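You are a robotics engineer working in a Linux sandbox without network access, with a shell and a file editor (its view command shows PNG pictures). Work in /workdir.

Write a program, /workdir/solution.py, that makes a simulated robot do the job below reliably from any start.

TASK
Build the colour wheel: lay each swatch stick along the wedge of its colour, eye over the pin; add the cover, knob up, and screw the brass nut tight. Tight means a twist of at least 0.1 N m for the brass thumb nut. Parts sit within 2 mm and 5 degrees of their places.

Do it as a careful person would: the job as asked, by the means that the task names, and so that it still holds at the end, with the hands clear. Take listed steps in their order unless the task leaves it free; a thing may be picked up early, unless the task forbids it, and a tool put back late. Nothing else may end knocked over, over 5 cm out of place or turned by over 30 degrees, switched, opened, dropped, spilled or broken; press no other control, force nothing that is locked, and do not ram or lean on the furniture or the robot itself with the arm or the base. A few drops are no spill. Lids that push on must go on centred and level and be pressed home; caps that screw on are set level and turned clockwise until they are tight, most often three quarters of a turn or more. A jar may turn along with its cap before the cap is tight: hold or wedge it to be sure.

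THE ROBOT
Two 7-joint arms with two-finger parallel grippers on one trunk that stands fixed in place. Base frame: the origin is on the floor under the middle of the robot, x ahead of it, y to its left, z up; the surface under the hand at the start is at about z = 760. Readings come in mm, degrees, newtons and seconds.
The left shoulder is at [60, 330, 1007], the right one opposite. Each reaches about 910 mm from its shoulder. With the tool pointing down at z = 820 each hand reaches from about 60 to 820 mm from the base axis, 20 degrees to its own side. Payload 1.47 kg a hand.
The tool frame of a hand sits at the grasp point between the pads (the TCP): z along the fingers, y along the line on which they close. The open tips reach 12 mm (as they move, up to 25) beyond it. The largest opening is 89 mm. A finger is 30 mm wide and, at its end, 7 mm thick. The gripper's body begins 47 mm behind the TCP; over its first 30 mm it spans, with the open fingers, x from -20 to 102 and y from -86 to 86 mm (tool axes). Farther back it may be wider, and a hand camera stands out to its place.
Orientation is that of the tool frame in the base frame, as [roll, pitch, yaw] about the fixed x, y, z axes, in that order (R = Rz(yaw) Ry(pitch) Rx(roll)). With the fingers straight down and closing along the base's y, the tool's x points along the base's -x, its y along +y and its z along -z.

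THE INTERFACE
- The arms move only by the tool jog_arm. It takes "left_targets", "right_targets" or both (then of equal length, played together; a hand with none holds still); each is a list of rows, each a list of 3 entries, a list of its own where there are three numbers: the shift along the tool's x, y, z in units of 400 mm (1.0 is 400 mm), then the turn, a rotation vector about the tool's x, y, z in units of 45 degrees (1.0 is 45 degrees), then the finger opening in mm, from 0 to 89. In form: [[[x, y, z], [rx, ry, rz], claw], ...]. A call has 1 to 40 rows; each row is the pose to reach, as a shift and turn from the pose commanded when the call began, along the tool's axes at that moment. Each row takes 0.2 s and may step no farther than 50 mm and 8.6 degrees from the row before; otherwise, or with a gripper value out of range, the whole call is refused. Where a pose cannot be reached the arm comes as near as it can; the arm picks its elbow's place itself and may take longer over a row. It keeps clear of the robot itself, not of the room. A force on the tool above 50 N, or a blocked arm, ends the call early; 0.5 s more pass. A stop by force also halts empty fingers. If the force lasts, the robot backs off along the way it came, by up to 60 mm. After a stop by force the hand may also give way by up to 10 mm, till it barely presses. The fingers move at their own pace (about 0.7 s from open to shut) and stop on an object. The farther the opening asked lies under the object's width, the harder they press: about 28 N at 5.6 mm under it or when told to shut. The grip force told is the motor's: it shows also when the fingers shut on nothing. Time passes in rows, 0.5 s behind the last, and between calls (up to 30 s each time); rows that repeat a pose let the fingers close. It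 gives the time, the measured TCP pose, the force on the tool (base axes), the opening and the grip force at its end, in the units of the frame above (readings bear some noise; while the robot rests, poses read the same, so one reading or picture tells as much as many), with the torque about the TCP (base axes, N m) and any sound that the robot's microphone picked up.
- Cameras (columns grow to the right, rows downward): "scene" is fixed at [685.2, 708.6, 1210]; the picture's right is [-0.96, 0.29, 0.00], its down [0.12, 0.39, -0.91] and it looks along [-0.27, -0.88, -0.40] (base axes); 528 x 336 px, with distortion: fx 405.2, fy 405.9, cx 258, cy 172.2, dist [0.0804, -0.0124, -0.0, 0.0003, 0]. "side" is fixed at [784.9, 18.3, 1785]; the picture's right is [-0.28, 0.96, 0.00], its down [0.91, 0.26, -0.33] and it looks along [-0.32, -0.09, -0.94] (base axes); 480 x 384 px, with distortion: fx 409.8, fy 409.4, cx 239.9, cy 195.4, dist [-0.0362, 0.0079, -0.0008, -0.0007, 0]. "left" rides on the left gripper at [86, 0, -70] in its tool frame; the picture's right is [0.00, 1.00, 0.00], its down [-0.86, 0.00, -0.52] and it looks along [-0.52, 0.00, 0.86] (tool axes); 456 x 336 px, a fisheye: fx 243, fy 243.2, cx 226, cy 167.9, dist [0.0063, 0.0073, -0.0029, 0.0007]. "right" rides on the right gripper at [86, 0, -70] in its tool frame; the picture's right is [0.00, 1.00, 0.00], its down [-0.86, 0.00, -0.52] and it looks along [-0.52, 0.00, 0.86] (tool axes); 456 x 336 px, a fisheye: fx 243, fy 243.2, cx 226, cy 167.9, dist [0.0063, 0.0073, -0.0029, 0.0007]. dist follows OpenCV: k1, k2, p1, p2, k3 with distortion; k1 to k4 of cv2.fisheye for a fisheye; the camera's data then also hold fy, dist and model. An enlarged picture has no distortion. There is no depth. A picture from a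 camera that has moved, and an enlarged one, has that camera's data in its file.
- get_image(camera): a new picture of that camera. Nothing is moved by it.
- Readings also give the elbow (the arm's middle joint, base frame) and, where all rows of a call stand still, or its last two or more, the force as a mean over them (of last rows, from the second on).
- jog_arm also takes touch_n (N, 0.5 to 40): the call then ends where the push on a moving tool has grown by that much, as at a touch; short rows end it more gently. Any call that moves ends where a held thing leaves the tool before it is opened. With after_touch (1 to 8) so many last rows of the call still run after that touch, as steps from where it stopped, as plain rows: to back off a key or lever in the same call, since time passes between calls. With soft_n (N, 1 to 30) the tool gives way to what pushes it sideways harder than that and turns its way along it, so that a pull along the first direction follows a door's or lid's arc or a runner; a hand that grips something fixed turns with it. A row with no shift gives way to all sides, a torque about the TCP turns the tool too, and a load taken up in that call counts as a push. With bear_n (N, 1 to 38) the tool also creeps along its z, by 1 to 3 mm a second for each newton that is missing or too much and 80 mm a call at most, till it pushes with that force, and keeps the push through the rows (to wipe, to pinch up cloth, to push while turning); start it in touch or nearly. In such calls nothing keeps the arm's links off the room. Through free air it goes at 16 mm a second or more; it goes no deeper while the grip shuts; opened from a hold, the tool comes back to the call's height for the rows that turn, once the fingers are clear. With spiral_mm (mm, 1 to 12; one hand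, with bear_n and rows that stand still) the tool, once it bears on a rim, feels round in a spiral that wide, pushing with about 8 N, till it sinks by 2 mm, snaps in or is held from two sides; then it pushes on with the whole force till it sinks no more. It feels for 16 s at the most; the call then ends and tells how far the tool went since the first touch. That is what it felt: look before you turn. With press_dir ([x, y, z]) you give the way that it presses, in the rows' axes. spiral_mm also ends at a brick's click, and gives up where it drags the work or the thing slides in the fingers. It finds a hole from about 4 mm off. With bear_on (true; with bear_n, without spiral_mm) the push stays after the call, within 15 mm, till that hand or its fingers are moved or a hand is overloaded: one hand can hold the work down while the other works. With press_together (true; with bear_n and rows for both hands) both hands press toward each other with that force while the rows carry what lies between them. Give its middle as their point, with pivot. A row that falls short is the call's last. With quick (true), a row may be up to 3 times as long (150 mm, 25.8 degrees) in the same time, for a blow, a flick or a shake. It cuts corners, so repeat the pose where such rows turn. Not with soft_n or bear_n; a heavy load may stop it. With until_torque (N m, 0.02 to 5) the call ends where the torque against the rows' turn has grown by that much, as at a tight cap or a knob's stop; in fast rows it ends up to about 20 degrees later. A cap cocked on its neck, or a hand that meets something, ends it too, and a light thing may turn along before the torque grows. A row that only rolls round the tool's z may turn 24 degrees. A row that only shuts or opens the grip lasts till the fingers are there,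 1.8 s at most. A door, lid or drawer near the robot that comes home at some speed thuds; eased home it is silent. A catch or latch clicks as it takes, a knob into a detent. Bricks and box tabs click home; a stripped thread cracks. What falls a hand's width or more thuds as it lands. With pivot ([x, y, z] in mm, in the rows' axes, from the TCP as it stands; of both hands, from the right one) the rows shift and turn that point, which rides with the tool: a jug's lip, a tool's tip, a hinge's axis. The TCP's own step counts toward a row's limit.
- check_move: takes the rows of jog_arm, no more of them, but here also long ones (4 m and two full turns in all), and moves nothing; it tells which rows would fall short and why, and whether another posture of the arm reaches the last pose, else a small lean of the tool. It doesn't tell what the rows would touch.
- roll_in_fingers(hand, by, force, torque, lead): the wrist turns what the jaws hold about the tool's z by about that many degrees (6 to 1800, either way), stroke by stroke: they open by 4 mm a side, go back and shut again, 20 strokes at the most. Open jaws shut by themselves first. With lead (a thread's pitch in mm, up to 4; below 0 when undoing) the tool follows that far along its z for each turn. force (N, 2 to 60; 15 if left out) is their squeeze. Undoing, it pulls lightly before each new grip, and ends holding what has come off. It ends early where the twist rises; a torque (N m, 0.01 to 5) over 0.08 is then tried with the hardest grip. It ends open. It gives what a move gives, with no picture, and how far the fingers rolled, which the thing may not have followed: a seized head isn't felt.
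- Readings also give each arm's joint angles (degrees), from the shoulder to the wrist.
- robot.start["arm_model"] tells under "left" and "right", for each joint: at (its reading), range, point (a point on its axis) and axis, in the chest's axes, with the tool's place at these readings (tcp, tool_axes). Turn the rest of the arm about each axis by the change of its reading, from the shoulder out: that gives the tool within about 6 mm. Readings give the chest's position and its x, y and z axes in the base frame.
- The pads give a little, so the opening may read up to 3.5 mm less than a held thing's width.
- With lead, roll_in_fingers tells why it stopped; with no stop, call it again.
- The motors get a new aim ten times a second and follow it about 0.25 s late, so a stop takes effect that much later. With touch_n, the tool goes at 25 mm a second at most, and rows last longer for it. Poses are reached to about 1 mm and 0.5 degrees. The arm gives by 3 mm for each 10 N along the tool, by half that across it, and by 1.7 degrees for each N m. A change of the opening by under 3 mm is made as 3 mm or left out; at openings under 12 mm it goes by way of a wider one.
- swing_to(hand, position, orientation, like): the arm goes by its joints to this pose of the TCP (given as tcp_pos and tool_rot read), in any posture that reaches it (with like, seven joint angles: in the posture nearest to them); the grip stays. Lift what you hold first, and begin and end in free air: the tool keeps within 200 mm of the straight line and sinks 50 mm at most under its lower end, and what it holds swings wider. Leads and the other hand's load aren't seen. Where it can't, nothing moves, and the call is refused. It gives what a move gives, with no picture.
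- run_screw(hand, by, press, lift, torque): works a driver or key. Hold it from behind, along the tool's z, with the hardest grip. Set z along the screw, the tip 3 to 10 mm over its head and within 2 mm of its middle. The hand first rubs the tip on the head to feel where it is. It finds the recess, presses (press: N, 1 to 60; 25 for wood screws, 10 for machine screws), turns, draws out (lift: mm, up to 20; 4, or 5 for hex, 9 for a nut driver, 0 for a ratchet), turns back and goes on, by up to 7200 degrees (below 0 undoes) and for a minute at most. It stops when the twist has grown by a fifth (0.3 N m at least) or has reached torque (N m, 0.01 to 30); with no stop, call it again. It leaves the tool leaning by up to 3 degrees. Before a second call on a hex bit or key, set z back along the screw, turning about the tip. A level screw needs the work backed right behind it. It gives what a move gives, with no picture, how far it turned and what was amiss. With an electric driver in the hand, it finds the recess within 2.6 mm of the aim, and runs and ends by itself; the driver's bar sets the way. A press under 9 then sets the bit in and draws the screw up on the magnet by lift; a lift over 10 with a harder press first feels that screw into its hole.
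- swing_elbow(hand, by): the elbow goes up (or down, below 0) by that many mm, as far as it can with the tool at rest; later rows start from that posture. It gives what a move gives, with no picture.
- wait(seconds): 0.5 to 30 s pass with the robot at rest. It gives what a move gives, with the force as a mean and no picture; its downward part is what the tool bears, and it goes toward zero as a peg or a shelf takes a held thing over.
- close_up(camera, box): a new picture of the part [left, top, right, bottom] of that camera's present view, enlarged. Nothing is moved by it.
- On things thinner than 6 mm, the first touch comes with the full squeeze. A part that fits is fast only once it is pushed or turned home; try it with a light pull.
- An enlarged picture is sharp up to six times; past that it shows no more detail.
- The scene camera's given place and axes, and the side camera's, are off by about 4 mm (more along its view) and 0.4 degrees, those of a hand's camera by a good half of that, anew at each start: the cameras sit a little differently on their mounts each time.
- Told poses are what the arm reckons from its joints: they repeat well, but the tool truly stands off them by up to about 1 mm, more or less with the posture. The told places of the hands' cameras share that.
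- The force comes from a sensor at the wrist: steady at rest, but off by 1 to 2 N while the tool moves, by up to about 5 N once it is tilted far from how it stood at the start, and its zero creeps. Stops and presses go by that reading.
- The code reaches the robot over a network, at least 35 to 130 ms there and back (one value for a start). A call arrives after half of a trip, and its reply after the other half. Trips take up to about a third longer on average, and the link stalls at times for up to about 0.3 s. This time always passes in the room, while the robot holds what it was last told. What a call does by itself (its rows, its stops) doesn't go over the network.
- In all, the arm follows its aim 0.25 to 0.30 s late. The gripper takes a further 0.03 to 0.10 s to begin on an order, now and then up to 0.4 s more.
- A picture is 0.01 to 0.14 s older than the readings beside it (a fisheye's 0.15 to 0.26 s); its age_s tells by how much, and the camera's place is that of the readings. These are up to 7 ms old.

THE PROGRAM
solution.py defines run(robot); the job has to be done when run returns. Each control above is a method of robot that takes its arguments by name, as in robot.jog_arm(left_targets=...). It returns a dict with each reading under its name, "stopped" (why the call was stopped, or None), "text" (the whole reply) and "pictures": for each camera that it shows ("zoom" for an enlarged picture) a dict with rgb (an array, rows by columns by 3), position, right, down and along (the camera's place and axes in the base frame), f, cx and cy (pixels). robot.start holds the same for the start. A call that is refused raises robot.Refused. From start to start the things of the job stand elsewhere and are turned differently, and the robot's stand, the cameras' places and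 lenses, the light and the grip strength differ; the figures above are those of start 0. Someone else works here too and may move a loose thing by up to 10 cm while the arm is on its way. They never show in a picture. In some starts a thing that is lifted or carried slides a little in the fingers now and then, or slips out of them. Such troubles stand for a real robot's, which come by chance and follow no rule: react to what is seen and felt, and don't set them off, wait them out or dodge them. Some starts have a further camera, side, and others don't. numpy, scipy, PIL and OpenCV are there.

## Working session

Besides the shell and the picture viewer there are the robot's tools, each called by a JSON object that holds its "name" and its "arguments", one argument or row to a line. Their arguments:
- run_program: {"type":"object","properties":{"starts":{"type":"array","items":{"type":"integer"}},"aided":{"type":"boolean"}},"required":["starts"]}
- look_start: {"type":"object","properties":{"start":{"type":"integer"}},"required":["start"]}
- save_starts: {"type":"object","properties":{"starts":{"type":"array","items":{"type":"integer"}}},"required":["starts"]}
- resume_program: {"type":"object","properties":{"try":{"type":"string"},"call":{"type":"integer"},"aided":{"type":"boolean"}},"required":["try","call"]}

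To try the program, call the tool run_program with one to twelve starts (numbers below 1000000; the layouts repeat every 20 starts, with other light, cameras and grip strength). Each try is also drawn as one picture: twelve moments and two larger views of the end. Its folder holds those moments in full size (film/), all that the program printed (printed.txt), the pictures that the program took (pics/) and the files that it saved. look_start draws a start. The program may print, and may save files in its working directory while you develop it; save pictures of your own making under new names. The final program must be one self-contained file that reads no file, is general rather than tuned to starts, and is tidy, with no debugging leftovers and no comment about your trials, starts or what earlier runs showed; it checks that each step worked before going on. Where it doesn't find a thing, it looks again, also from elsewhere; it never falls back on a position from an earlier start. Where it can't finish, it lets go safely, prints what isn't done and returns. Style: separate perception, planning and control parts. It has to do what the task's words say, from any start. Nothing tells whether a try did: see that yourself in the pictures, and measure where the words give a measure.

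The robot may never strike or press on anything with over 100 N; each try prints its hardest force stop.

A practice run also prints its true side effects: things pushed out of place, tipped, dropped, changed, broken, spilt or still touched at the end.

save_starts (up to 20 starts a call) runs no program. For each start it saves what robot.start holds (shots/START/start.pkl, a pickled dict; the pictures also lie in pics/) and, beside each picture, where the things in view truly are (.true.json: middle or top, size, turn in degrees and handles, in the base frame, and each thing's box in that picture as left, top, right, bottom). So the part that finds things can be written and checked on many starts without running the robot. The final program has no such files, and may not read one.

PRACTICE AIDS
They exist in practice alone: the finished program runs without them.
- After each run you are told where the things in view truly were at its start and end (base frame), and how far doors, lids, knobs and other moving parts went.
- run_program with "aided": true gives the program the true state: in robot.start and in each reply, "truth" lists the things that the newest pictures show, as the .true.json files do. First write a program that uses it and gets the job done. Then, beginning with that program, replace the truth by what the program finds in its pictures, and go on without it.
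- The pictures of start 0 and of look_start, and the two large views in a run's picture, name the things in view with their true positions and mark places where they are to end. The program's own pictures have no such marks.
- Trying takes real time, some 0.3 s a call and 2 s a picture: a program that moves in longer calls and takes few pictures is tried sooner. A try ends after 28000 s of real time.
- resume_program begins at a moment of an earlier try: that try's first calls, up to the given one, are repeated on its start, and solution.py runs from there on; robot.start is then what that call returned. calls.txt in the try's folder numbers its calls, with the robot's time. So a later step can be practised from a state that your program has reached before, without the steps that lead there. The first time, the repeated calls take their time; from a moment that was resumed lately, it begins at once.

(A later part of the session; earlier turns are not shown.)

{"name": "run_program", "arguments": {
  "starts": [101,104,105,108,110,111,112,113,114,115]
}}

```text
start 101: the program ran to its end; ended at 632 s after 299 calls; force stops 0; side effects: none; picture: runs/037_start101/film.png
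truly, at the start (base frame, mm): colour wheel base middle [581.0, -168.0, 787.0], turned 170.0 degrees; red swatch stick middle [513.0, -445.0, 778.0], turned 164.0 degrees; orange swatch stick middle [508.0, 96.0, 778.0], turned 175.0 degrees; yellow swatch stick middle [547.0, -330.0, 778.0], turned 164.0 degrees; green swatch stick middle [501.0, 16.0, 778.0], turned 175.0 degrees; teal swatch stick middle [491.0, -522.0, 778.0], turned 164.0 degrees; blue swatch stick middle [516.0, 175.0, 778.0], turned 175.0 degrees; purple swatch stick middle [524.0, -407.0, 778.0], turned 164.0 degrees; pink swatch stick middle [497.0, -24.0, 778.0], turned 175.0 degrees; white swatch stick middle [512.0, 135.0, 778.0], turned 175.0 degrees; grey swatch stick middle [502.0, -483.0, 778.0], turned 164.0 degrees; black swatch stick middle [505.0, 56.0, 778.0], turned 175.0 degrees; brown swatch stick middle [536.0, -368.0, 778.0], turned 164.0 degrees; round hub cover middle [602.0, 100.0, 777.0], turned 9.0 degrees; brass thumb nut middle [643.0, -442.0, 771.0], turned 86.0 degrees; left colour wheel parts board middle [536.0, 73.0, 768.0], turned -95.0 degrees
truly, at the end (base frame, mm): colour wheel base middle [582.0, -170.0, 787.0], turned 160.0 degrees; red swatch stick middle [562.0, -224.0, 782.0], turned -109.0 degrees; orange swatch stick middle [538.0, -207.0, 782.0], turned -140.0 degrees; yellow swatch stick middle [525.0, -180.0, 782.0], turned -170.0 degrees; green swatch stick middle [528.0, -150.0, 782.0], turned 160.0 degrees; teal swatch stick middle [545.0, -126.0, 782.0], turned 130.0 degrees; blue swatch stick middle [572.0, -114.0, 782.0], turned 100.0 degrees; purple swatch stick middle [601.0, -116.0, 782.0], turned 70.0 degrees; pink swatch stick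 middle [626.0, -133.0, 782.0], turned 41.0 degrees; white swatch stick middle [638.0, -160.0, 782.0], turned 10.0 degrees; grey swatch stick middle [636.0, -189.0, 782.0], turned -19.0 degrees; black swatch stick middle [618.0, -213.0, 782.0], turned -50.0 degrees; brown swatch stick middle [592.0, -226.0, 782.0], turned -79.0 degrees; round hub cover middle [582.0, -170.0, 793.0], turned -12.0 degrees; brass thumb nut middle [582.0, -170.0, 809.0], turned 61.0 degrees; right colour wheel parts board middle [547.0, -434.0, 768.0], turned -106.0 degrees
truly, parts that move: electric nail file switch turns from -12 (shut) to 12 (open) degrees: -12 at the start, -12 to -12 on the way, -12 at the end

start 104: the program ran to its end; ended at 712 s after 347 calls; force stops 0; side effects: none; picture: runs/037_start104/film.png
truly, at the start (base frame, mm): colour wheel base middle [694.0, -220.0, 787.0], turned 54.0 degrees; red swatch stick middle [696.0, -493.0, 778.0], turned 175.0 degrees; orange swatch stick middle [733.0, 113.0, 778.0], turned 171.0 degrees; yellow swatch stick middle [707.0, -373.0, 778.0], turned 175.0 degrees; green swatch stick middle [721.0, 34.0, 778.0], turned 171.0 degrees; teal swatch stick middle [689.0, -573.0, 778.0], turned 175.0 degrees; blue swatch stick middle [745.0, 192.0, 778.0], turned 171.0 degrees; purple swatch stick middle [700.0, -453.0, 778.0], turned 175.0 degrees; pink swatch stick middle [715.0, -6.0, 778.0], turned 171.0 degrees; white swatch stick middle [739.0, 152.0, 778.0], turned 171.0 degrees; grey swatch stick middle [693.0, -533.0, 778.0], turned 175.0 degrees; black swatch stick middle [727.0, 73.0, 778.0], turned 171.0 degrees; brown swatch stick middle [704.0, -413.0, 778.0], turned 175.0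 degrees; round hub cover middle [807.0, -40.0, 777.0], turned -107.0 degrees; brass thumb nut middle [828.0, -356.0, 772.0], turned -176.0 degrees
truly, at the end (base frame, mm): colour wheel base middle [695.0, -224.0, 787.0], turned 58.0 degrees; red swatch stick middle [647.0, -193.0, 782.0], turned 148.0 degrees; orange swatch stick middle [669.0, -173.0, 782.0], turned 118.0 degrees; yellow swatch stick middle [698.0, -167.0, 782.0], turned 88.0 degrees; green swatch stick middle [726.0, -176.0, 782.0], turned 58.0 degrees; teal swatch stick middle [746.0, -198.0, 782.0], turned 28.0 degrees; blue swatch stick middle [752.0, -227.0, 782.0], turned -2.0 degrees; purple swatch stick middle [743.0, -255.0, 782.0], turned -32.0 degrees; pink swatch stick middle [722.0, -275.0, 782.0], turned -62.0 degrees; white swatch stick middle [693.0, -281.0, 782.0], turned -92.0 degrees; grey swatch stick middle [665.0, -272.0, 782.0], turned -122.0 degrees; black swatch stick middle [645.0, -250.0, 782.0], turned -152.0 degrees; brown swatch stick middle [638.0, -222.0, 782.0], turned 178.0 degrees; round hub cover middle [695.0, -224.0, 793.0], turned -119.0 degrees; brass thumb nut middle [695.0, -224.0, 809.0], turned 104.0 degrees; right colour wheel parts board middle [727.0, -476.0, 768.0], turned -95.0 degrees

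start 105: the program ran to its end; ended at 678 s after 331 calls; force stops 0; side effects: none; picture: runs/037_start105/film.png
truly, at the start (base frame, mm): colour wheel base middle [656.0, -78.0, 787.0], turned -33.0 degrees; red swatch stick middle [635.0, -372.0, 778.0], turned -173.0 degrees; orange swatch stick middle [584.0, 191.0, 778.0], turned 179.0 degrees; yellow swatch stick middle [621.0, -253.0, 778.0], turned -173.0 degrees; green swatch stick middle [582.0, 111.0, 778.0], turned 179.0 degrees; teal swatch stick middle [644.0, -451.0, 778.0], turned -173.0 degrees; blue swatch stick middle [586.0, 271.0, 778.0], turned 179.0 degrees; purple swatch stick middle [630.0, -332.0, 778.0], turned -173.0 degrees; pink swatch stick middle [581.0, 71.0, 778.0], turned 179.0 degrees; white swatch stick middle [585.0, 231.0, 778.0], turned 179.0 degrees; grey swatch stick middle [639.0, -412.0, 778.0], turned -173.0 degrees; black swatch stick middle [583.0, 151.0, 778.0], turned 179.0 degrees; brown swatch stick middle [626.0, -292.0, 778.0], turned -173.0 degrees; round hub cover middle [707.0, 180.0, 776.0], turned -35.0 degrees; brass thumb nut middle [629.0, -501.0, 767.0], turned 88.0 degrees; left colour wheel parts board middle [613.0, 170.0, 768.0], turned -91.0 degrees
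truly, at the end (base frame, mm): colour wheel base middle [658.0, -76.0, 787.0], turned -41.0 degrees; red swatch stick middle [696.0, -33.0, 782.0], turned 49.0 degrees; orange swatch stick middle [712.0, -58.0, 782.0], turned 19.0 degrees; yellow swatch stick middle [714.0, -87.0, 782.0], turned -11.0 degrees; green swatch stick middle [701.0, -114.0, 782.0], turned -41.0 degrees; teal swatch stick middle [676.0, -131.0, 782.0], turned -71.0 degrees; blue swatch stick middle [647.0, -132.0, 782.0], turned -101.0 degrees; purple swatch stick middle [620.0, -119.0, 782.0], turned -131.0 degrees; pink swatch stick middle [604.0, -95.0, 782.0], turned -161.0 degrees; white swatch stick middle [602.0, -65.0, 782.0], turned 169.0 degrees; grey swatch stick middle [615.0, -39.0, 782.0], turned 139.0 degrees; black swatch stick middle [640.0, -22.0, 782.0], turned 109.0 degrees; brown swatch stick middle [670.0, -20.0, 782.0], turned 79.0 degrees; round hub cover middle [658.0, -76.0, 793.0], turned -71.0 degrees; brass thumb nut middle [658.0, -76.0, 809.0], turned 113.0 degrees; right colour wheel parts board middle [662.0, -349.0, 768.0], turned -83.0 degrees
truly, parts that move: sanding bit turns from 0 (shut) to 360 (open) degrees: -0 at the start, -0 to -0 on the way, -0 at the end; right table drawer slides from 0 (shut) to 300 (open) mm: 0 at the start, 0 to 0 on the way, 0 at the end

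start 108: the program ran to its end; ended at 707 s after 355 calls; force stops 0; side effects: none; picture: runs/037_start108/film.png
truly, at the start (base frame, mm): colour wheel base middle [701.0, -132.0, 787.0], turned 143.0 degrees; red swatch stick middle [645.0, -442.0, 778.0], turned -178.0 degrees; orange swatch stick middle [664.0, 143.0, 778.0], turned -179.0 degrees; yellow swatch stick middle [640.0, -322.0, 778.0], turned -178.0 degrees; green swatch stick middle [665.0, 63.0, 778.0], turned -179.0 degrees; teal swatch stick middle [649.0, -522.0, 778.0], turned -178.0 degrees; blue swatch stick middle [663.0, 223.0, 778.0], turned -179.0 degrees; purple swatch stick middle [644.0, -402.0, 778.0], turned -178.0 degrees; pink swatch stick middle [665.0, 23.0, 778.0], turned -179.0 degrees; white swatch stick middle [663.0, 183.0, 778.0], turned -179.0 degrees; grey swatch stick middle [647.0, -482.0, 778.0], turned -178.0 degrees; black swatch stick middle [664.0, 103.0, 778.0], turned -179.0 degrees; brown swatch stick middle [642.0, -362.0, 778.0], turned -178.0 degrees; round hub cover middle [789.0, 169.0, 775.0], turned 19.0 degrees; brass thumb nut middle [755.0, -283.0, 771.0], turned -141.0 degrees; right colour wheel parts board middle [674.0, -421.0, 768.0], turned -88.0 degrees
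truly, at the end (base frame, mm): colour wheel base middle [701.0, -134.0, 787.0], turned 140.0 degrees; red swatch stick middle [665.0, -178.0, 782.0], turned -130.0 degrees; orange swatch stick middle [648.0, -153.0, 782.0], turned -160.0 degrees; yellow swatch stick middle [645.0, -124.0, 782.0], turned 170.0 degrees; green swatch stick middle [658.0, -97.0, 782.0], turned 140.0 degrees; teal swatch stick middle [682.0, -80.0, 782.0], turned 110.0 degrees; blue swatch stick middle [712.0, -78.0, 782.0], turned 80.0 degrees; purple swatch stick middle [739.0, -91.0, 782.0], turned 50.0 degrees; pink swatch stick middle [756.0, -115.0, 782.0], turned 20.0 degrees; white swatch stick middle [758.0, -145.0, 782.0], turned -10.0 degrees; grey swatch stick middle [745.0, -171.0, 782.0], turned -40.0 degrees; black swatch stick middle [721.0, -188.0, 782.0], turned -70.0 degrees; brown swatch stick middle [691.0, -191.0, 782.0], turned -100.0 degrees; round hub cover middle [701.0, -135.0, 793.0], turned -12.0 degrees; brass thumb nut middle [701.0, -134.0, 809.0], turned 87.0 degrees; right colour wheel parts board middle [674.0, -421.0, 768.0], turned -88.0 degrees
truly, parts that move: electric nail file switch turns from -12 (shut) to 12 (open) degrees: -12 at the start, -12 to -12 on the way, -12 at the end; sanding bit turns from 0 (shut) to 360 (open) degrees: -0 at the start, -0 to -0 on the way, -0 at the end

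start 110: the program ran to its end; ended at 667 s after 317 calls; force stops 0; side effects: none; picture: runs/037_start110/film.png
truly, at the start (base frame, mm): colour wheel base middle [713.0, -103.0, 787.0], turned -47.0 degrees; red swatch stick middle [642.0, -403.0, 778.0], turned 173.0 degrees; orange swatch stick middle [692.0, 206.0, 778.0], turned 165.0 degrees; yellow swatch stick middle [657.0, -284.0, 778.0], turned 173.0 degrees; green swatch stick middle [671.0, 128.0, 778.0], turned 165.0 degrees; teal swatch stick middle [632.0, -483.0, 778.0], turned 173.0 degrees; blue swatch stick middle [714.0, 283.0, 778.0], turned 165.0 degrees; purple swatch stick middle [647.0, -364.0, 778.0], turned 173.0 degrees; pink swatch stick middle [661.0, 90.0, 778.0], turned 165.0 degrees; white swatch stick middle [703.0, 244.0, 778.0], turned 165.0 degrees; grey swatch stick middle [637.0, -443.0, 778.0], turned 173.0 degrees; black swatch stick middle [682.0, 167.0, 778.0], turned 165.0 degrees; brown swatch stick middle [652.0, -324.0, 778.0], turned 173.0 degrees; round hub cover middle [792.0, 104.0, 776.0], turned -106.0 degrees; brass thumb nut middle [799.0, -348.0, 767.0], turned -58.0 degrees; right colour wheel parts board middle [674.0, -387.0, 768.0], turned -97.0 degrees
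truly, at the end (base frame, mm): colour wheel base middle [716.0, -105.0, 787.0], turned -48.0 degrees; red swatch stick middle [759.0, -67.0, 782.0], turned 41.0 degrees; orange swatch stick middle [772.0, -94.0, 782.0], turned 11.0 degrees; yellow swatch stick middle [770.0, -123.0, 782.0], turned -18.0 degrees; green swatch stick middle [754.0, -148.0, 782.0], turned -48.0 degrees; teal swatch stick middle [727.0, -161.0, 782.0], turned -79.0 degrees; blue swatch stick middle [698.0, -159.0, 782.0], turned -108.0 degrees; purple swatch stick middle [673.0, -143.0, 782.0], turned -139.0 degrees; pink swatch stick middle [660.0, -117.0, 782.0], turned -169.0 degrees; white swatch stick middle [662.0, -87.0, 782.0], turned 161.0 degrees; grey swatch stick middle [679.0, -62.0, 782.0], turned 131.0 degrees; black swatch stick middle [705.0, -49.0, 782.0], turned 101.0 degrees; brown swatch stick middle [735.0, -51.0, 782.0], turned 72.0 degrees; round hub cover middle [716.0, -106.0, 793.0], turned -126.0 degrees; brass thumb nut middle [716.0, -105.0, 809.0], turned -97.0 degrees; right colour wheel parts board middle [674.0, -387.0, 768.0], turned -97.0 degrees
truly, parts that move: sanding bit turns from 0 (shut) to 360 (open) degrees: -0 at the start, -0 to -0 on the way, -0 at the end

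start 111: the program ran to its end; ended at 815 s after 405 calls; force stops 0; side effects: none; picture: runs/037_start111/film.png
truly, at the start (base frame, mm): colour wheel base middle [537.0, -161.0, 787.0], turned 140.0 degrees; red swatch stick middle [596.0, -436.0, 778.0], turned -178.0 degrees; orange swatch stick middle [556.0, 138.0, 778.0], turned -167.0 degrees; yellow swatch stick middle [593.0, -316.0, 778.0], turned -178.0 degrees; green swatch stick middle [574.0, 60.0, 778.0], turned -167.0 degrees; teal swatch stick middle [598.0, -516.0, 778.0], turned -178.0 degrees; blue swatch stick middle [538.0, 216.0, 778.0], turned -167.0 degrees; purple swatch stick middle [595.0, -396.0, 778.0], turned -178.0 degrees; pink swatch stick middle [583.0, 21.0, 778.0], turned -167.0 degrees; white swatch stick middle [547.0, 177.0, 778.0], turned -167.0 degrees; grey swatch stick middle [597.0, -476.0, 778.0], turned -178.0 degrees; black swatch stick middle [565.0, 99.0, 778.0], turned -167.0 degrees; brown swatch stick middle [594.0, -356.0, 778.0], turned -178.0 degrees; round hub cover middle [631.0, 227.0, 777.0], turned 170.0 degrees; brass thumb nut middle [502.0, -342.0, 767.0], turned -115.0 degrees; left colour wheel parts board middle [589.0, 126.0, 768.0], turned -77.0 degrees
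truly, at the end (base frame, mm): colour wheel base middle [536.0, -159.0, 787.0], turned 136.0 degrees; red swatch stick middle [496.0, -200.0, 782.0], turned -134.0 degrees; orange swatch stick middle [481.0, -175.0, 782.0], turned -164.0 degrees; yellow swatch stick middle [481.0, -145.0, 782.0], turned 166.0 degrees; green swatch stick middle [495.0, -119.0, 782.0], turned 136.0 degrees; teal swatch stick middle [520.0, -104.0, 782.0], turned 106.0 degrees; blue swatch stick middle [550.0, -103.0, 782.0], turned 76.0 degrees; purple swatch stick middle [576.0, -118.0, 782.0], turned 46.0 degrees; pink swatch stick middle [591.0, -143.0, 782.0], turned 16.0 degrees; white swatch stick middle [592.0, -173.0, 782.0], turned -14.0 degrees; grey swatch stick middle [577.0, -199.0, 782.0], turned -44.0 degrees; black swatch stick middle [552.0, -214.0, 782.0], turned -74.0 degrees; brown swatch stick middle [522.0, -214.0, 782.0], turned -104.0 degrees; round hub cover middle [536.0, -159.0, 793.0], turned 131.0 degrees; brass thumb nut middle [536.0, -159.0, 809.0], turned -177.0 degrees; right colour wheel parts board middle [625.0, -416.0, 768.0], turned -88.0 degrees
truly, parts that move: sanding bit turns from 0 (shut) to 360 (open) degrees: -0 at the start, -0 to -0 on the way, -0 at the end
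Setback: the right arm was stopped: stopped in row 5 (right hand): the held thing left the tool; the commanded pose is now the measured one.
Setback: the right arm was stopped: stopped in row 5 (right hand): the held thing left the tool; the commanded pose is now the measured one.

start 112: the program ran to its end; ended at 652 s after 305 calls; force stops 0; side effects: none; picture: runs/037_start112/film.png
truly, at the start (base frame, mm): colour wheel base middle [623.0, -147.0, 787.0], turned 102.0 degrees; red swatch stick middle [625.0, -471.0, 778.0], turned -173.0 degrees; orange swatch stick middle [626.0, 136.0, 778.0], turned 172.0 degrees; yellow swatch stick middle [611.0, -352.0, 778.0], turned -173.0 degrees; green swatch stick middle [614.0, 57.0, 778.0], turned 172.0 degrees; teal swatch stick middle [635.0, -550.0, 778.0], turned -173.0 degrees; blue swatch stick middle [637.0, 215.0, 778.0], turned 172.0 degrees; purple swatch stick middle [620.0, -431.0, 778.0], turned -173.0 degrees; pink swatch stick middle [608.0, 17.0, 778.0], turned 172.0 degrees; white swatch stick middle [631.0, 176.0, 778.0], turned 172.0 degrees; grey swatch stick middle [630.0, -511.0, 778.0], turned -173.0 degrees; black swatch stick middle [620.0, 96.0, 778.0], turned 172.0 degrees; brown swatch stick middle [616.0, -392.0, 778.0], turned -173.0 degrees; round hub cover middle [755.0, 88.0, 774.0], turned 4.0 degrees; brass thumb nut middle [703.0, -488.0, 774.0], turned 73.0 degrees; right colour wheel parts board middle [652.0, -448.0, 768.0], turned -83.0 degrees
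truly, at the end (base frame, mm): colour wheel base middle [625.0, -145.0, 787.0], turned 96.0 degrees; red swatch stick middle [569.0, -151.0, 782.0], turned -174.0 degrees; orange swatch stick middle [573.0, -122.0, 782.0], turned 156.0 degrees; yellow swatch stick middle [592.0, -99.0, 782.0], turned 126.0 degrees; green swatch stick middle [619.0, -88.0, 782.0], turned 96.0 degrees; teal swatch stick middle [648.0, -93.0, 782.0], turned 66.0 degrees; blue swatch stick middle [672.0, -111.0, 782.0], turned 36.0 degrees; purple swatch stick middle [682.0, -139.0, 782.0], turned 6.0 degrees; pink swatch stick middle [677.0, -168.0, 782.0], turned -24.0 degrees; white swatch stick middle [659.0, -191.0, 782.0], turned -54.0 degrees; grey swatch stick middle [631.0, -202.0, 782.0], turned -83.0 degrees; black swatch stick middle [602.0, -197.0, 782.0], turned -113.0 degrees; brown swatch stick middle [579.0, -179.0, 782.0], turned -144.0 degrees; round hub cover middle [625.0, -145.0, 793.0], turned -21.0 degrees; brass thumb nut middle [625.0, -145.0, 809.0], turned 36.0 degrees; right colour wheel parts board middle [652.0, -448.0, 768.0], turned -83.0 degrees
truly, parts that move: electric nail file switch turns from -12 (shut) to 12 (open) degrees: -12 at the start, -12 to -12 on the way, -12 at the end; sanding bit turns from 0 (shut) to 360 (open) degrees: -0 at the start, -0 to -0 on the way, -0 at the end

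start 113: the program ran to its end; ended at 704 s after 340 calls; force stops 0; side effects: none; picture: runs/037_start113/film.png
truly, at the start (base frame, mm): colour wheel base middle [582.0, -13.0, 787.0], turned -67.0 degrees; red swatch stick middle [565.0, -311.0, 778.0], turned 177.0 degrees; orange swatch stick middle [568.0, 314.0, 778.0], turned 167.0 degrees; yellow swatch stick middle [572.0, -191.0, 778.0], turned 177.0 degrees; green swatch stick middle [550.0, 236.0, 778.0], turned 167.0 degrees; teal swatch stick middle [560.0, -391.0, 778.0], turned 177.0 degrees; blue swatch stick middle [586.0, 392.0, 778.0], turned 167.0 degrees; purple swatch stick middle [567.0, -271.0, 778.0], turned 177.0 degrees; pink swatch stick middle [541.0, 197.0, 778.0], turned 167.0 degrees; white swatch stick middle [577.0, 353.0, 778.0], turned 167.0 degrees; grey swatch stick middle [563.0, -351.0, 778.0], turned 177.0 degrees; black swatch stick middle [559.0, 275.0, 778.0], turned 167.0 degrees; brown swatch stick middle [570.0, -231.0, 778.0], turned 177.0 degrees; round hub cover middle [658.0, 152.0, 776.0], turned 163.0 degrees; brass thumb nut middle [681.0, -267.0, 774.0], turned -90.0 degrees; left colour wheel parts board middle [592.0, 288.0, 768.0], turned -103.0 degrees
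truly, at the end (base frame, mm): colour wheel base middle [579.0, -18.0, 787.0], turned -73.0 degrees; red swatch stick middle [634.0, -1.0, 782.0], turned 17.0 degrees; orange swatch stick middle [635.0, -30.0, 782.0], turned -12.0 degrees; yellow swatch stick middle [621.0, -57.0, 782.0], turned -42.0 degrees; green swatch stick middle [596.0, -72.0, 782.0], turned -73.0 degrees; teal swatch stick middle [566.0, -73.0, 782.0], turned -103.0 degrees; blue swatch stick middle [540.0, -59.0, 782.0], turned -133.0 degrees; purple swatch stick middle [524.0, -34.0, 782.0], turned -163.0 degrees; pink swatch stick middle [523.0, -4.0, 782.0], turned 167.0 degrees; white swatch stick middle [537.0, 22.0, 782.0], turned 138.0 degrees; grey swatch stick middle [563.0, 37.0, 782.0], turned 107.0 degrees; black swatch stick middle [592.0, 38.0, 782.0], turned 77.0 degrees; brown swatch stick middle [618.0, 24.0, 782.0], turned 47.0 degrees; round hub cover middle [580.0, -18.0, 793.0], turned 140.0 degrees; brass thumb nut middle [579.0, -18.0, 809.0], turned -124.0 degrees; left colour wheel parts board middle [592.0, 288.0, 768.0], turned -103.0 degrees

start 114: the program ran to its end; ended at 729 s after 356 calls; force stops 0; side effects: none; picture: runs/037_start114/film.png
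truly, at the start (base frame, mm): colour wheel base middle [547.0, -109.0, 787.0], turned -93.0 degrees; red swatch stick middle [542.0, -436.0, 778.0], turned 172.0 degrees; orange swatch stick middle [572.0, 142.0, 778.0], turned 176.0 degrees; yellow swatch stick middle [560.0, -317.0, 778.0], turned 172.0 degrees; green swatch stick middle [567.0, 62.0, 778.0], turned 176.0 degrees; teal swatch stick middle [531.0, -515.0, 778.0], turned 172.0 degrees; blue swatch stick middle [577.0, 222.0, 778.0], turned 176.0 degrees; purple swatch stick middle [548.0, -396.0, 778.0], turned 172.0 degrees; pink swatch stick middle [564.0, 22.0, 778.0], turned 176.0 degrees; white swatch stick middle [575.0, 182.0, 778.0], turned 176.0 degrees; grey swatch stick middle [536.0, -475.0, 778.0], turned 172.0 degrees; black swatch stick middle [569.0, 102.0, 778.0], turned 176.0 degrees; brown swatch stick middle [554.0, -357.0, 778.0], turned 172.0 degrees; round hub cover middle [679.0, -9.0, 777.0], turned -66.0 degrees; brass thumb nut middle [694.0, -439.0, 767.0], turned -112.0 degrees; right colour wheel parts board middle [574.0, -420.0, 768.0], turned -98.0 degrees
truly, at the end (base frame, mm): colour wheel base middle [546.0, -108.0, 787.0], turned -102.0 degrees; red swatch stick middle [602.0, -121.0, 782.0], turned -12.0 degrees; orange swatch stick middle [589.0, -147.0, 782.0], turned -42.0 degrees; yellow swatch stick middle [564.0, -163.0, 782.0], turned -72.0 degrees; green swatch stick middle [534.0, -165.0, 782.0], turned -102.0 degrees; teal swatch stick middle [507.0, -151.0, 782.0], turned -132.0 degrees; blue swatch stick middle [491.0, -126.0, 782.0], turned -162.0 degrees; purple swatch stick middle [491.0, -96.0, 782.0], turned 168.0 degrees; pink swatch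 stick middle [504.0, -70.0, 782.0], turned 138.0 degrees; white swatch stick middle [529.0, -54.0, 782.0], turned 108.0 degrees; grey swatch stick middle [558.0, -53.0, 782.0], turned 78.0 degrees; black swatch stick middle [585.0, -66.0, 782.0], turned 48.0 degrees; brown swatch stick middle [601.0, -91.0, 782.0], turned 18.0 degrees; round hub cover middle [547.0, -108.0, 793.0], turned -82.0 degrees; brass thumb nut middle [546.0, -108.0, 809.0], turned -138.0 degrees; right colour wheel parts board middle [574.0, -420.0, 768.0], turned -98.0 degrees
truly, parts that move: electric nail file switch turns from -12 (shut) to 12 (open) degrees: -12 at the start, -12 to -12 on the way, -12 at the end; sanding bit turns from 0 (shut) to 360 (open) degrees: -0 at the start, -0 to -0 on the way, -0 at the end
Setback: the brown stick does not go over its pin.

start 115: the program ran to its end; ended at 682 s after 331 calls; force stops 0; side effects: none; picture: runs/037_start115/film.png
truly, at the start (base frame, mm): colour wheel base middle [532.0, -89.0, 787.0], turned -99.0 degrees; red swatch stick middle [486.0, -393.0, 778.0], turned 176.0 degrees; orange swatch stick middle [482.0, 200.0, 778.0], turned -179.0 degrees; yellow swatch stick middle [494.0, -273.0, 778.0], turned 176.0 degrees; green swatch stick middle [483.0, 120.0, 778.0], turned -179.0 degrees; teal swatch stick middle [481.0, -473.0, 778.0], turned 176.0 degrees; blue swatch stick middle [481.0, 280.0, 778.0], turned -179.0 degrees; purple swatch stick middle [489.0, -353.0, 778.0], turned 176.0 degrees; pink swatch stick middle [484.0, 80.0, 778.0], turned -179.0 degrees; white swatch stick middle [482.0, 240.0, 778.0], turned -179.0 degrees; grey swatch stick middle [484.0, -433.0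, 778.0], turned 176.0 degrees; black swatch stick middle [483.0, 160.0, 778.0], turned -179.0 degrees; brown swatch stick middle [492.0, -313.0, 778.0], turned 176.0 degrees; round hub cover middle [590.0, 64.0, 777.0], turned -83.0 degrees; brass thumb nut middle [612.0, -304.0, 772.0], turned -24.0 degrees; left colour wheel parts board middle [512.0, 181.0, 768.0], turned -89.0 degrees
truly, at the end (base frame, mm): colour wheel base middle [534.0, -91.0, 787.0], turned -102.0 degrees; red swatch stick middle [590.0, -103.0, 782.0], turned -12.0 degrees; orange swatch stick middle [576.0, -130.0, 782.0], turned -42.0 degrees; yellow swatch stick middle [551.0, -146.0, 782.0], turned -72.0 degrees; green swatch stick middle [522.0, -147.0, 782.0], turned -102.0 degrees; teal swatch stick middle [495.0, -134.0, 782.0], turned -132.0 degrees; blue swatch stick middle [480.0, -109.0, 782.0], turned -162.0 degrees; purple swatch stick middle [478.0, -79.0, 782.0], turned 168.0 degrees; pink swatch stick middle [492.0, -53.0, 782.0], turned 138.0 degrees; white swatch stick middle [517.0, -37.0, 782.0], turned 108.0 degrees; grey swatch stick middle [546.0, -35.0, 782.0], turned 78.0 degrees; black swatch stick middle [572.0, -49.0, 782.0], turned 48.0 degrees; brown swatch stick middle [588.0, -74.0, 782.0], turned 18.0 degrees; round hub cover middle [534.0, -92.0, 793.0], turned -99.0 degrees; brass thumb nut middle [534.0, -91.0, 809.0], turned -56.0 degrees; right colour wheel parts board middle [517.0, -375.0, 768.0], turned -94.0 degrees
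```

View /workdir/runs/037_start111/film.png

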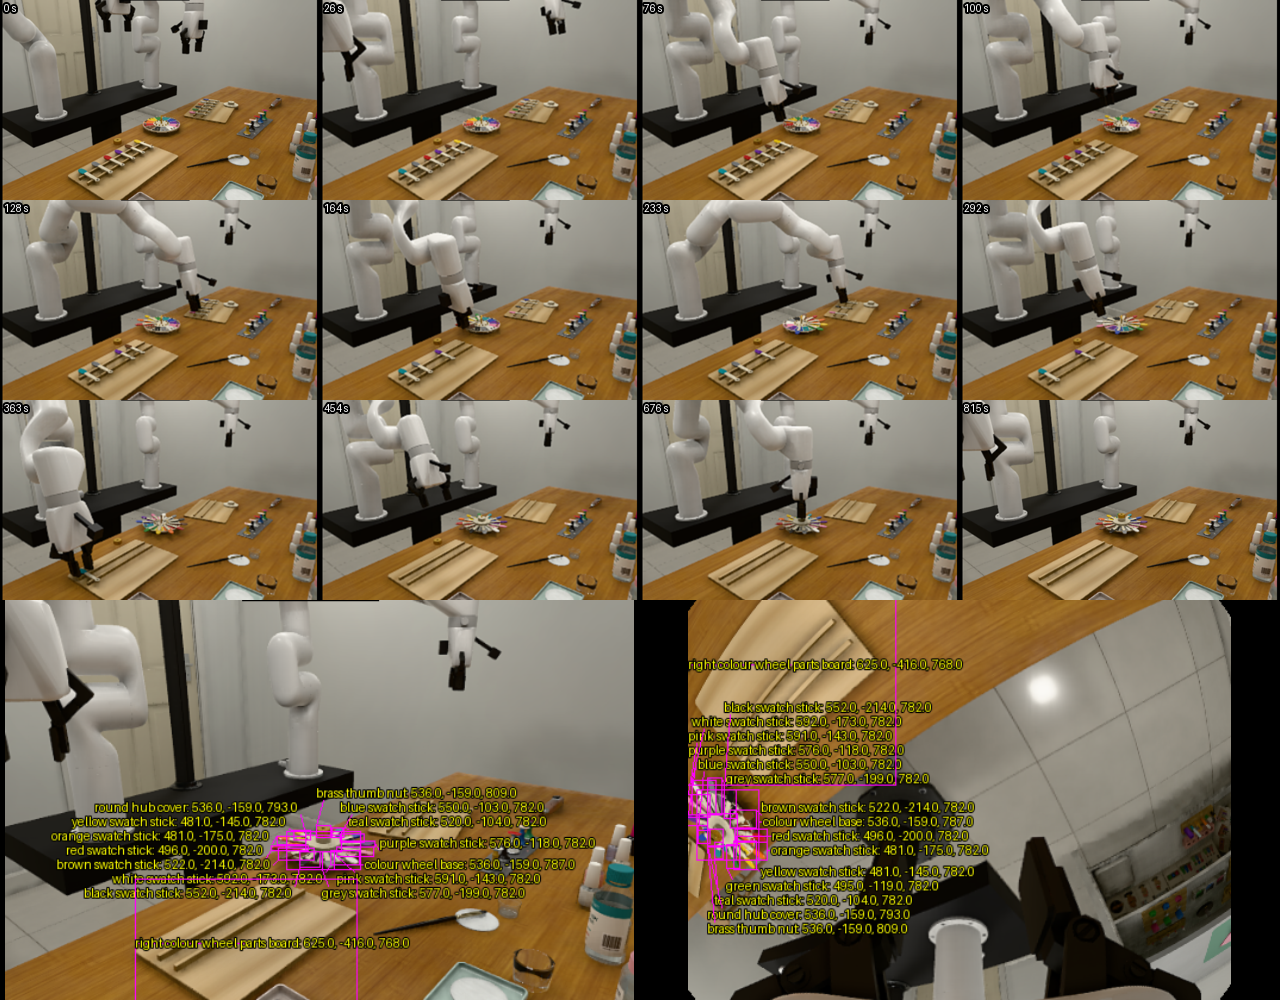

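```bash
cd /workdir; for s in 101 104 105 108 110 111 112 113 114 115; do echo "== $s"; cat runs/037_start$s/printed.txt; tail -6 runs/037_start$s/calls.txt | cut -c1-260; done
```

```text
== 101
294 622.0 s jog_arm
295 624.9 s jog_arm
296 624.9 s close_up
297 627.0 s jog_arm
298 628.5 s jog_arm
299 632.3 s jog_arm
== 104
342 703.8 s jog_arm
343 705.4 s jog_arm
344 705.5 s close_up
345 707.2 s jog_arm
346 708.4 s jog_arm
347 712.2 s jog_arm
== 105
326 668.8 s jog_arm
327 670.4 s jog_arm
328 670.5 s close_up
329 672.2 s jog_arm
330 673.5 s jog_arm
331 677.7 s jog_arm
== 108
350 696.9 s jog_arm
351 699.2 s jog_arm
352 699.2 s close_up
353 701.0 s jog_arm
354 702.2 s jog_arm
355 706.5 s jog_arm
== 110
312 657.1 s jog_arm
313 660.1 s jog_arm
314 660.1 s close_up
315 661.8 s jog_arm
316 663.0 s jog_arm
317 667.2 s jog_arm
== 111
Setback: the right arm was stopped: stopped in row 5 (right hand): the held thing left the tool; the commanded pose is now the measured one.
Setback: the right arm was stopped: stopped in row 5 (right hand): the held thing left the tool; the commanded pose is now the measured one.
400 805.6 s jog_arm
401 807.7 s jog_arm
402 807.8 s close_up
403 809.5 s jog_arm
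404 810.7 s jog_arm
405 814.6 s jog_arm
== 112
300 641.4 s jog_arm
301 644.4 s jog_arm
302 644.6 s close_up
303 646.4 s jog_arm
304 647.6 s jog_arm
305 651.6 s jog_arm
== 113
335 695.2 s jog_arm
336 696.8 s jog_arm
337 696.9 s close_up
338 698.6 s jog_arm
339 699.8 s jog_arm
340 704.3 s jog_arm
== 114
Setback: the brown stick does not go over its pin.
351 719.4 s jog_arm
352 722.3 s jog_arm
353 722.4 s close_up
354 724.0 s jog_arm
355 725.2 s jog_arm
356 729.2 s jog_arm
== 115
326 672.8 s jog_arm
327 674.9 s jog_arm
328 674.9 s close_up
329 676.7 s jog_arm
330 677.9 s jog_arm
331 682.0 s jog_arm
```

```bash
cd /workdir; ls runs/037_start111 runs/037_start111/film | head -40; ls runs/037_start111/pics | wc -l; grep -n -v -E "jog_arm$|close_up$|get_image$|check_move$" runs/037_start111/calls.txt | head -40
```

```text
runs/037_start111:
calls.txt
film
film.png
pics
printed.txt
solution.py

runs/037_start111/film:
00_0s.png
01_26s.png
02_76s.png
03_100s.png
04_128s.png
05_164s.png
06_233s.png
07_292s.png
08_363s.png
09_454s.png
10_676s.png
11_815s.png
242
1:1 3.5 s swing_to
2:2 7.5 s swing_to
253:253 450.5 s swing_to
257:257 459.3 s swing_to
283:283 507.5 s swing_to
287:287 513.9 s swing_to
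291:291 522.5 s swing_to
317:317 571.4 s swing_to
321:321 579.0 s swing_to
325:325 587.9 s swing_to
342:342 675.6 s roll_in_fingers
366:366 766.0 s roll_in_fingers
```

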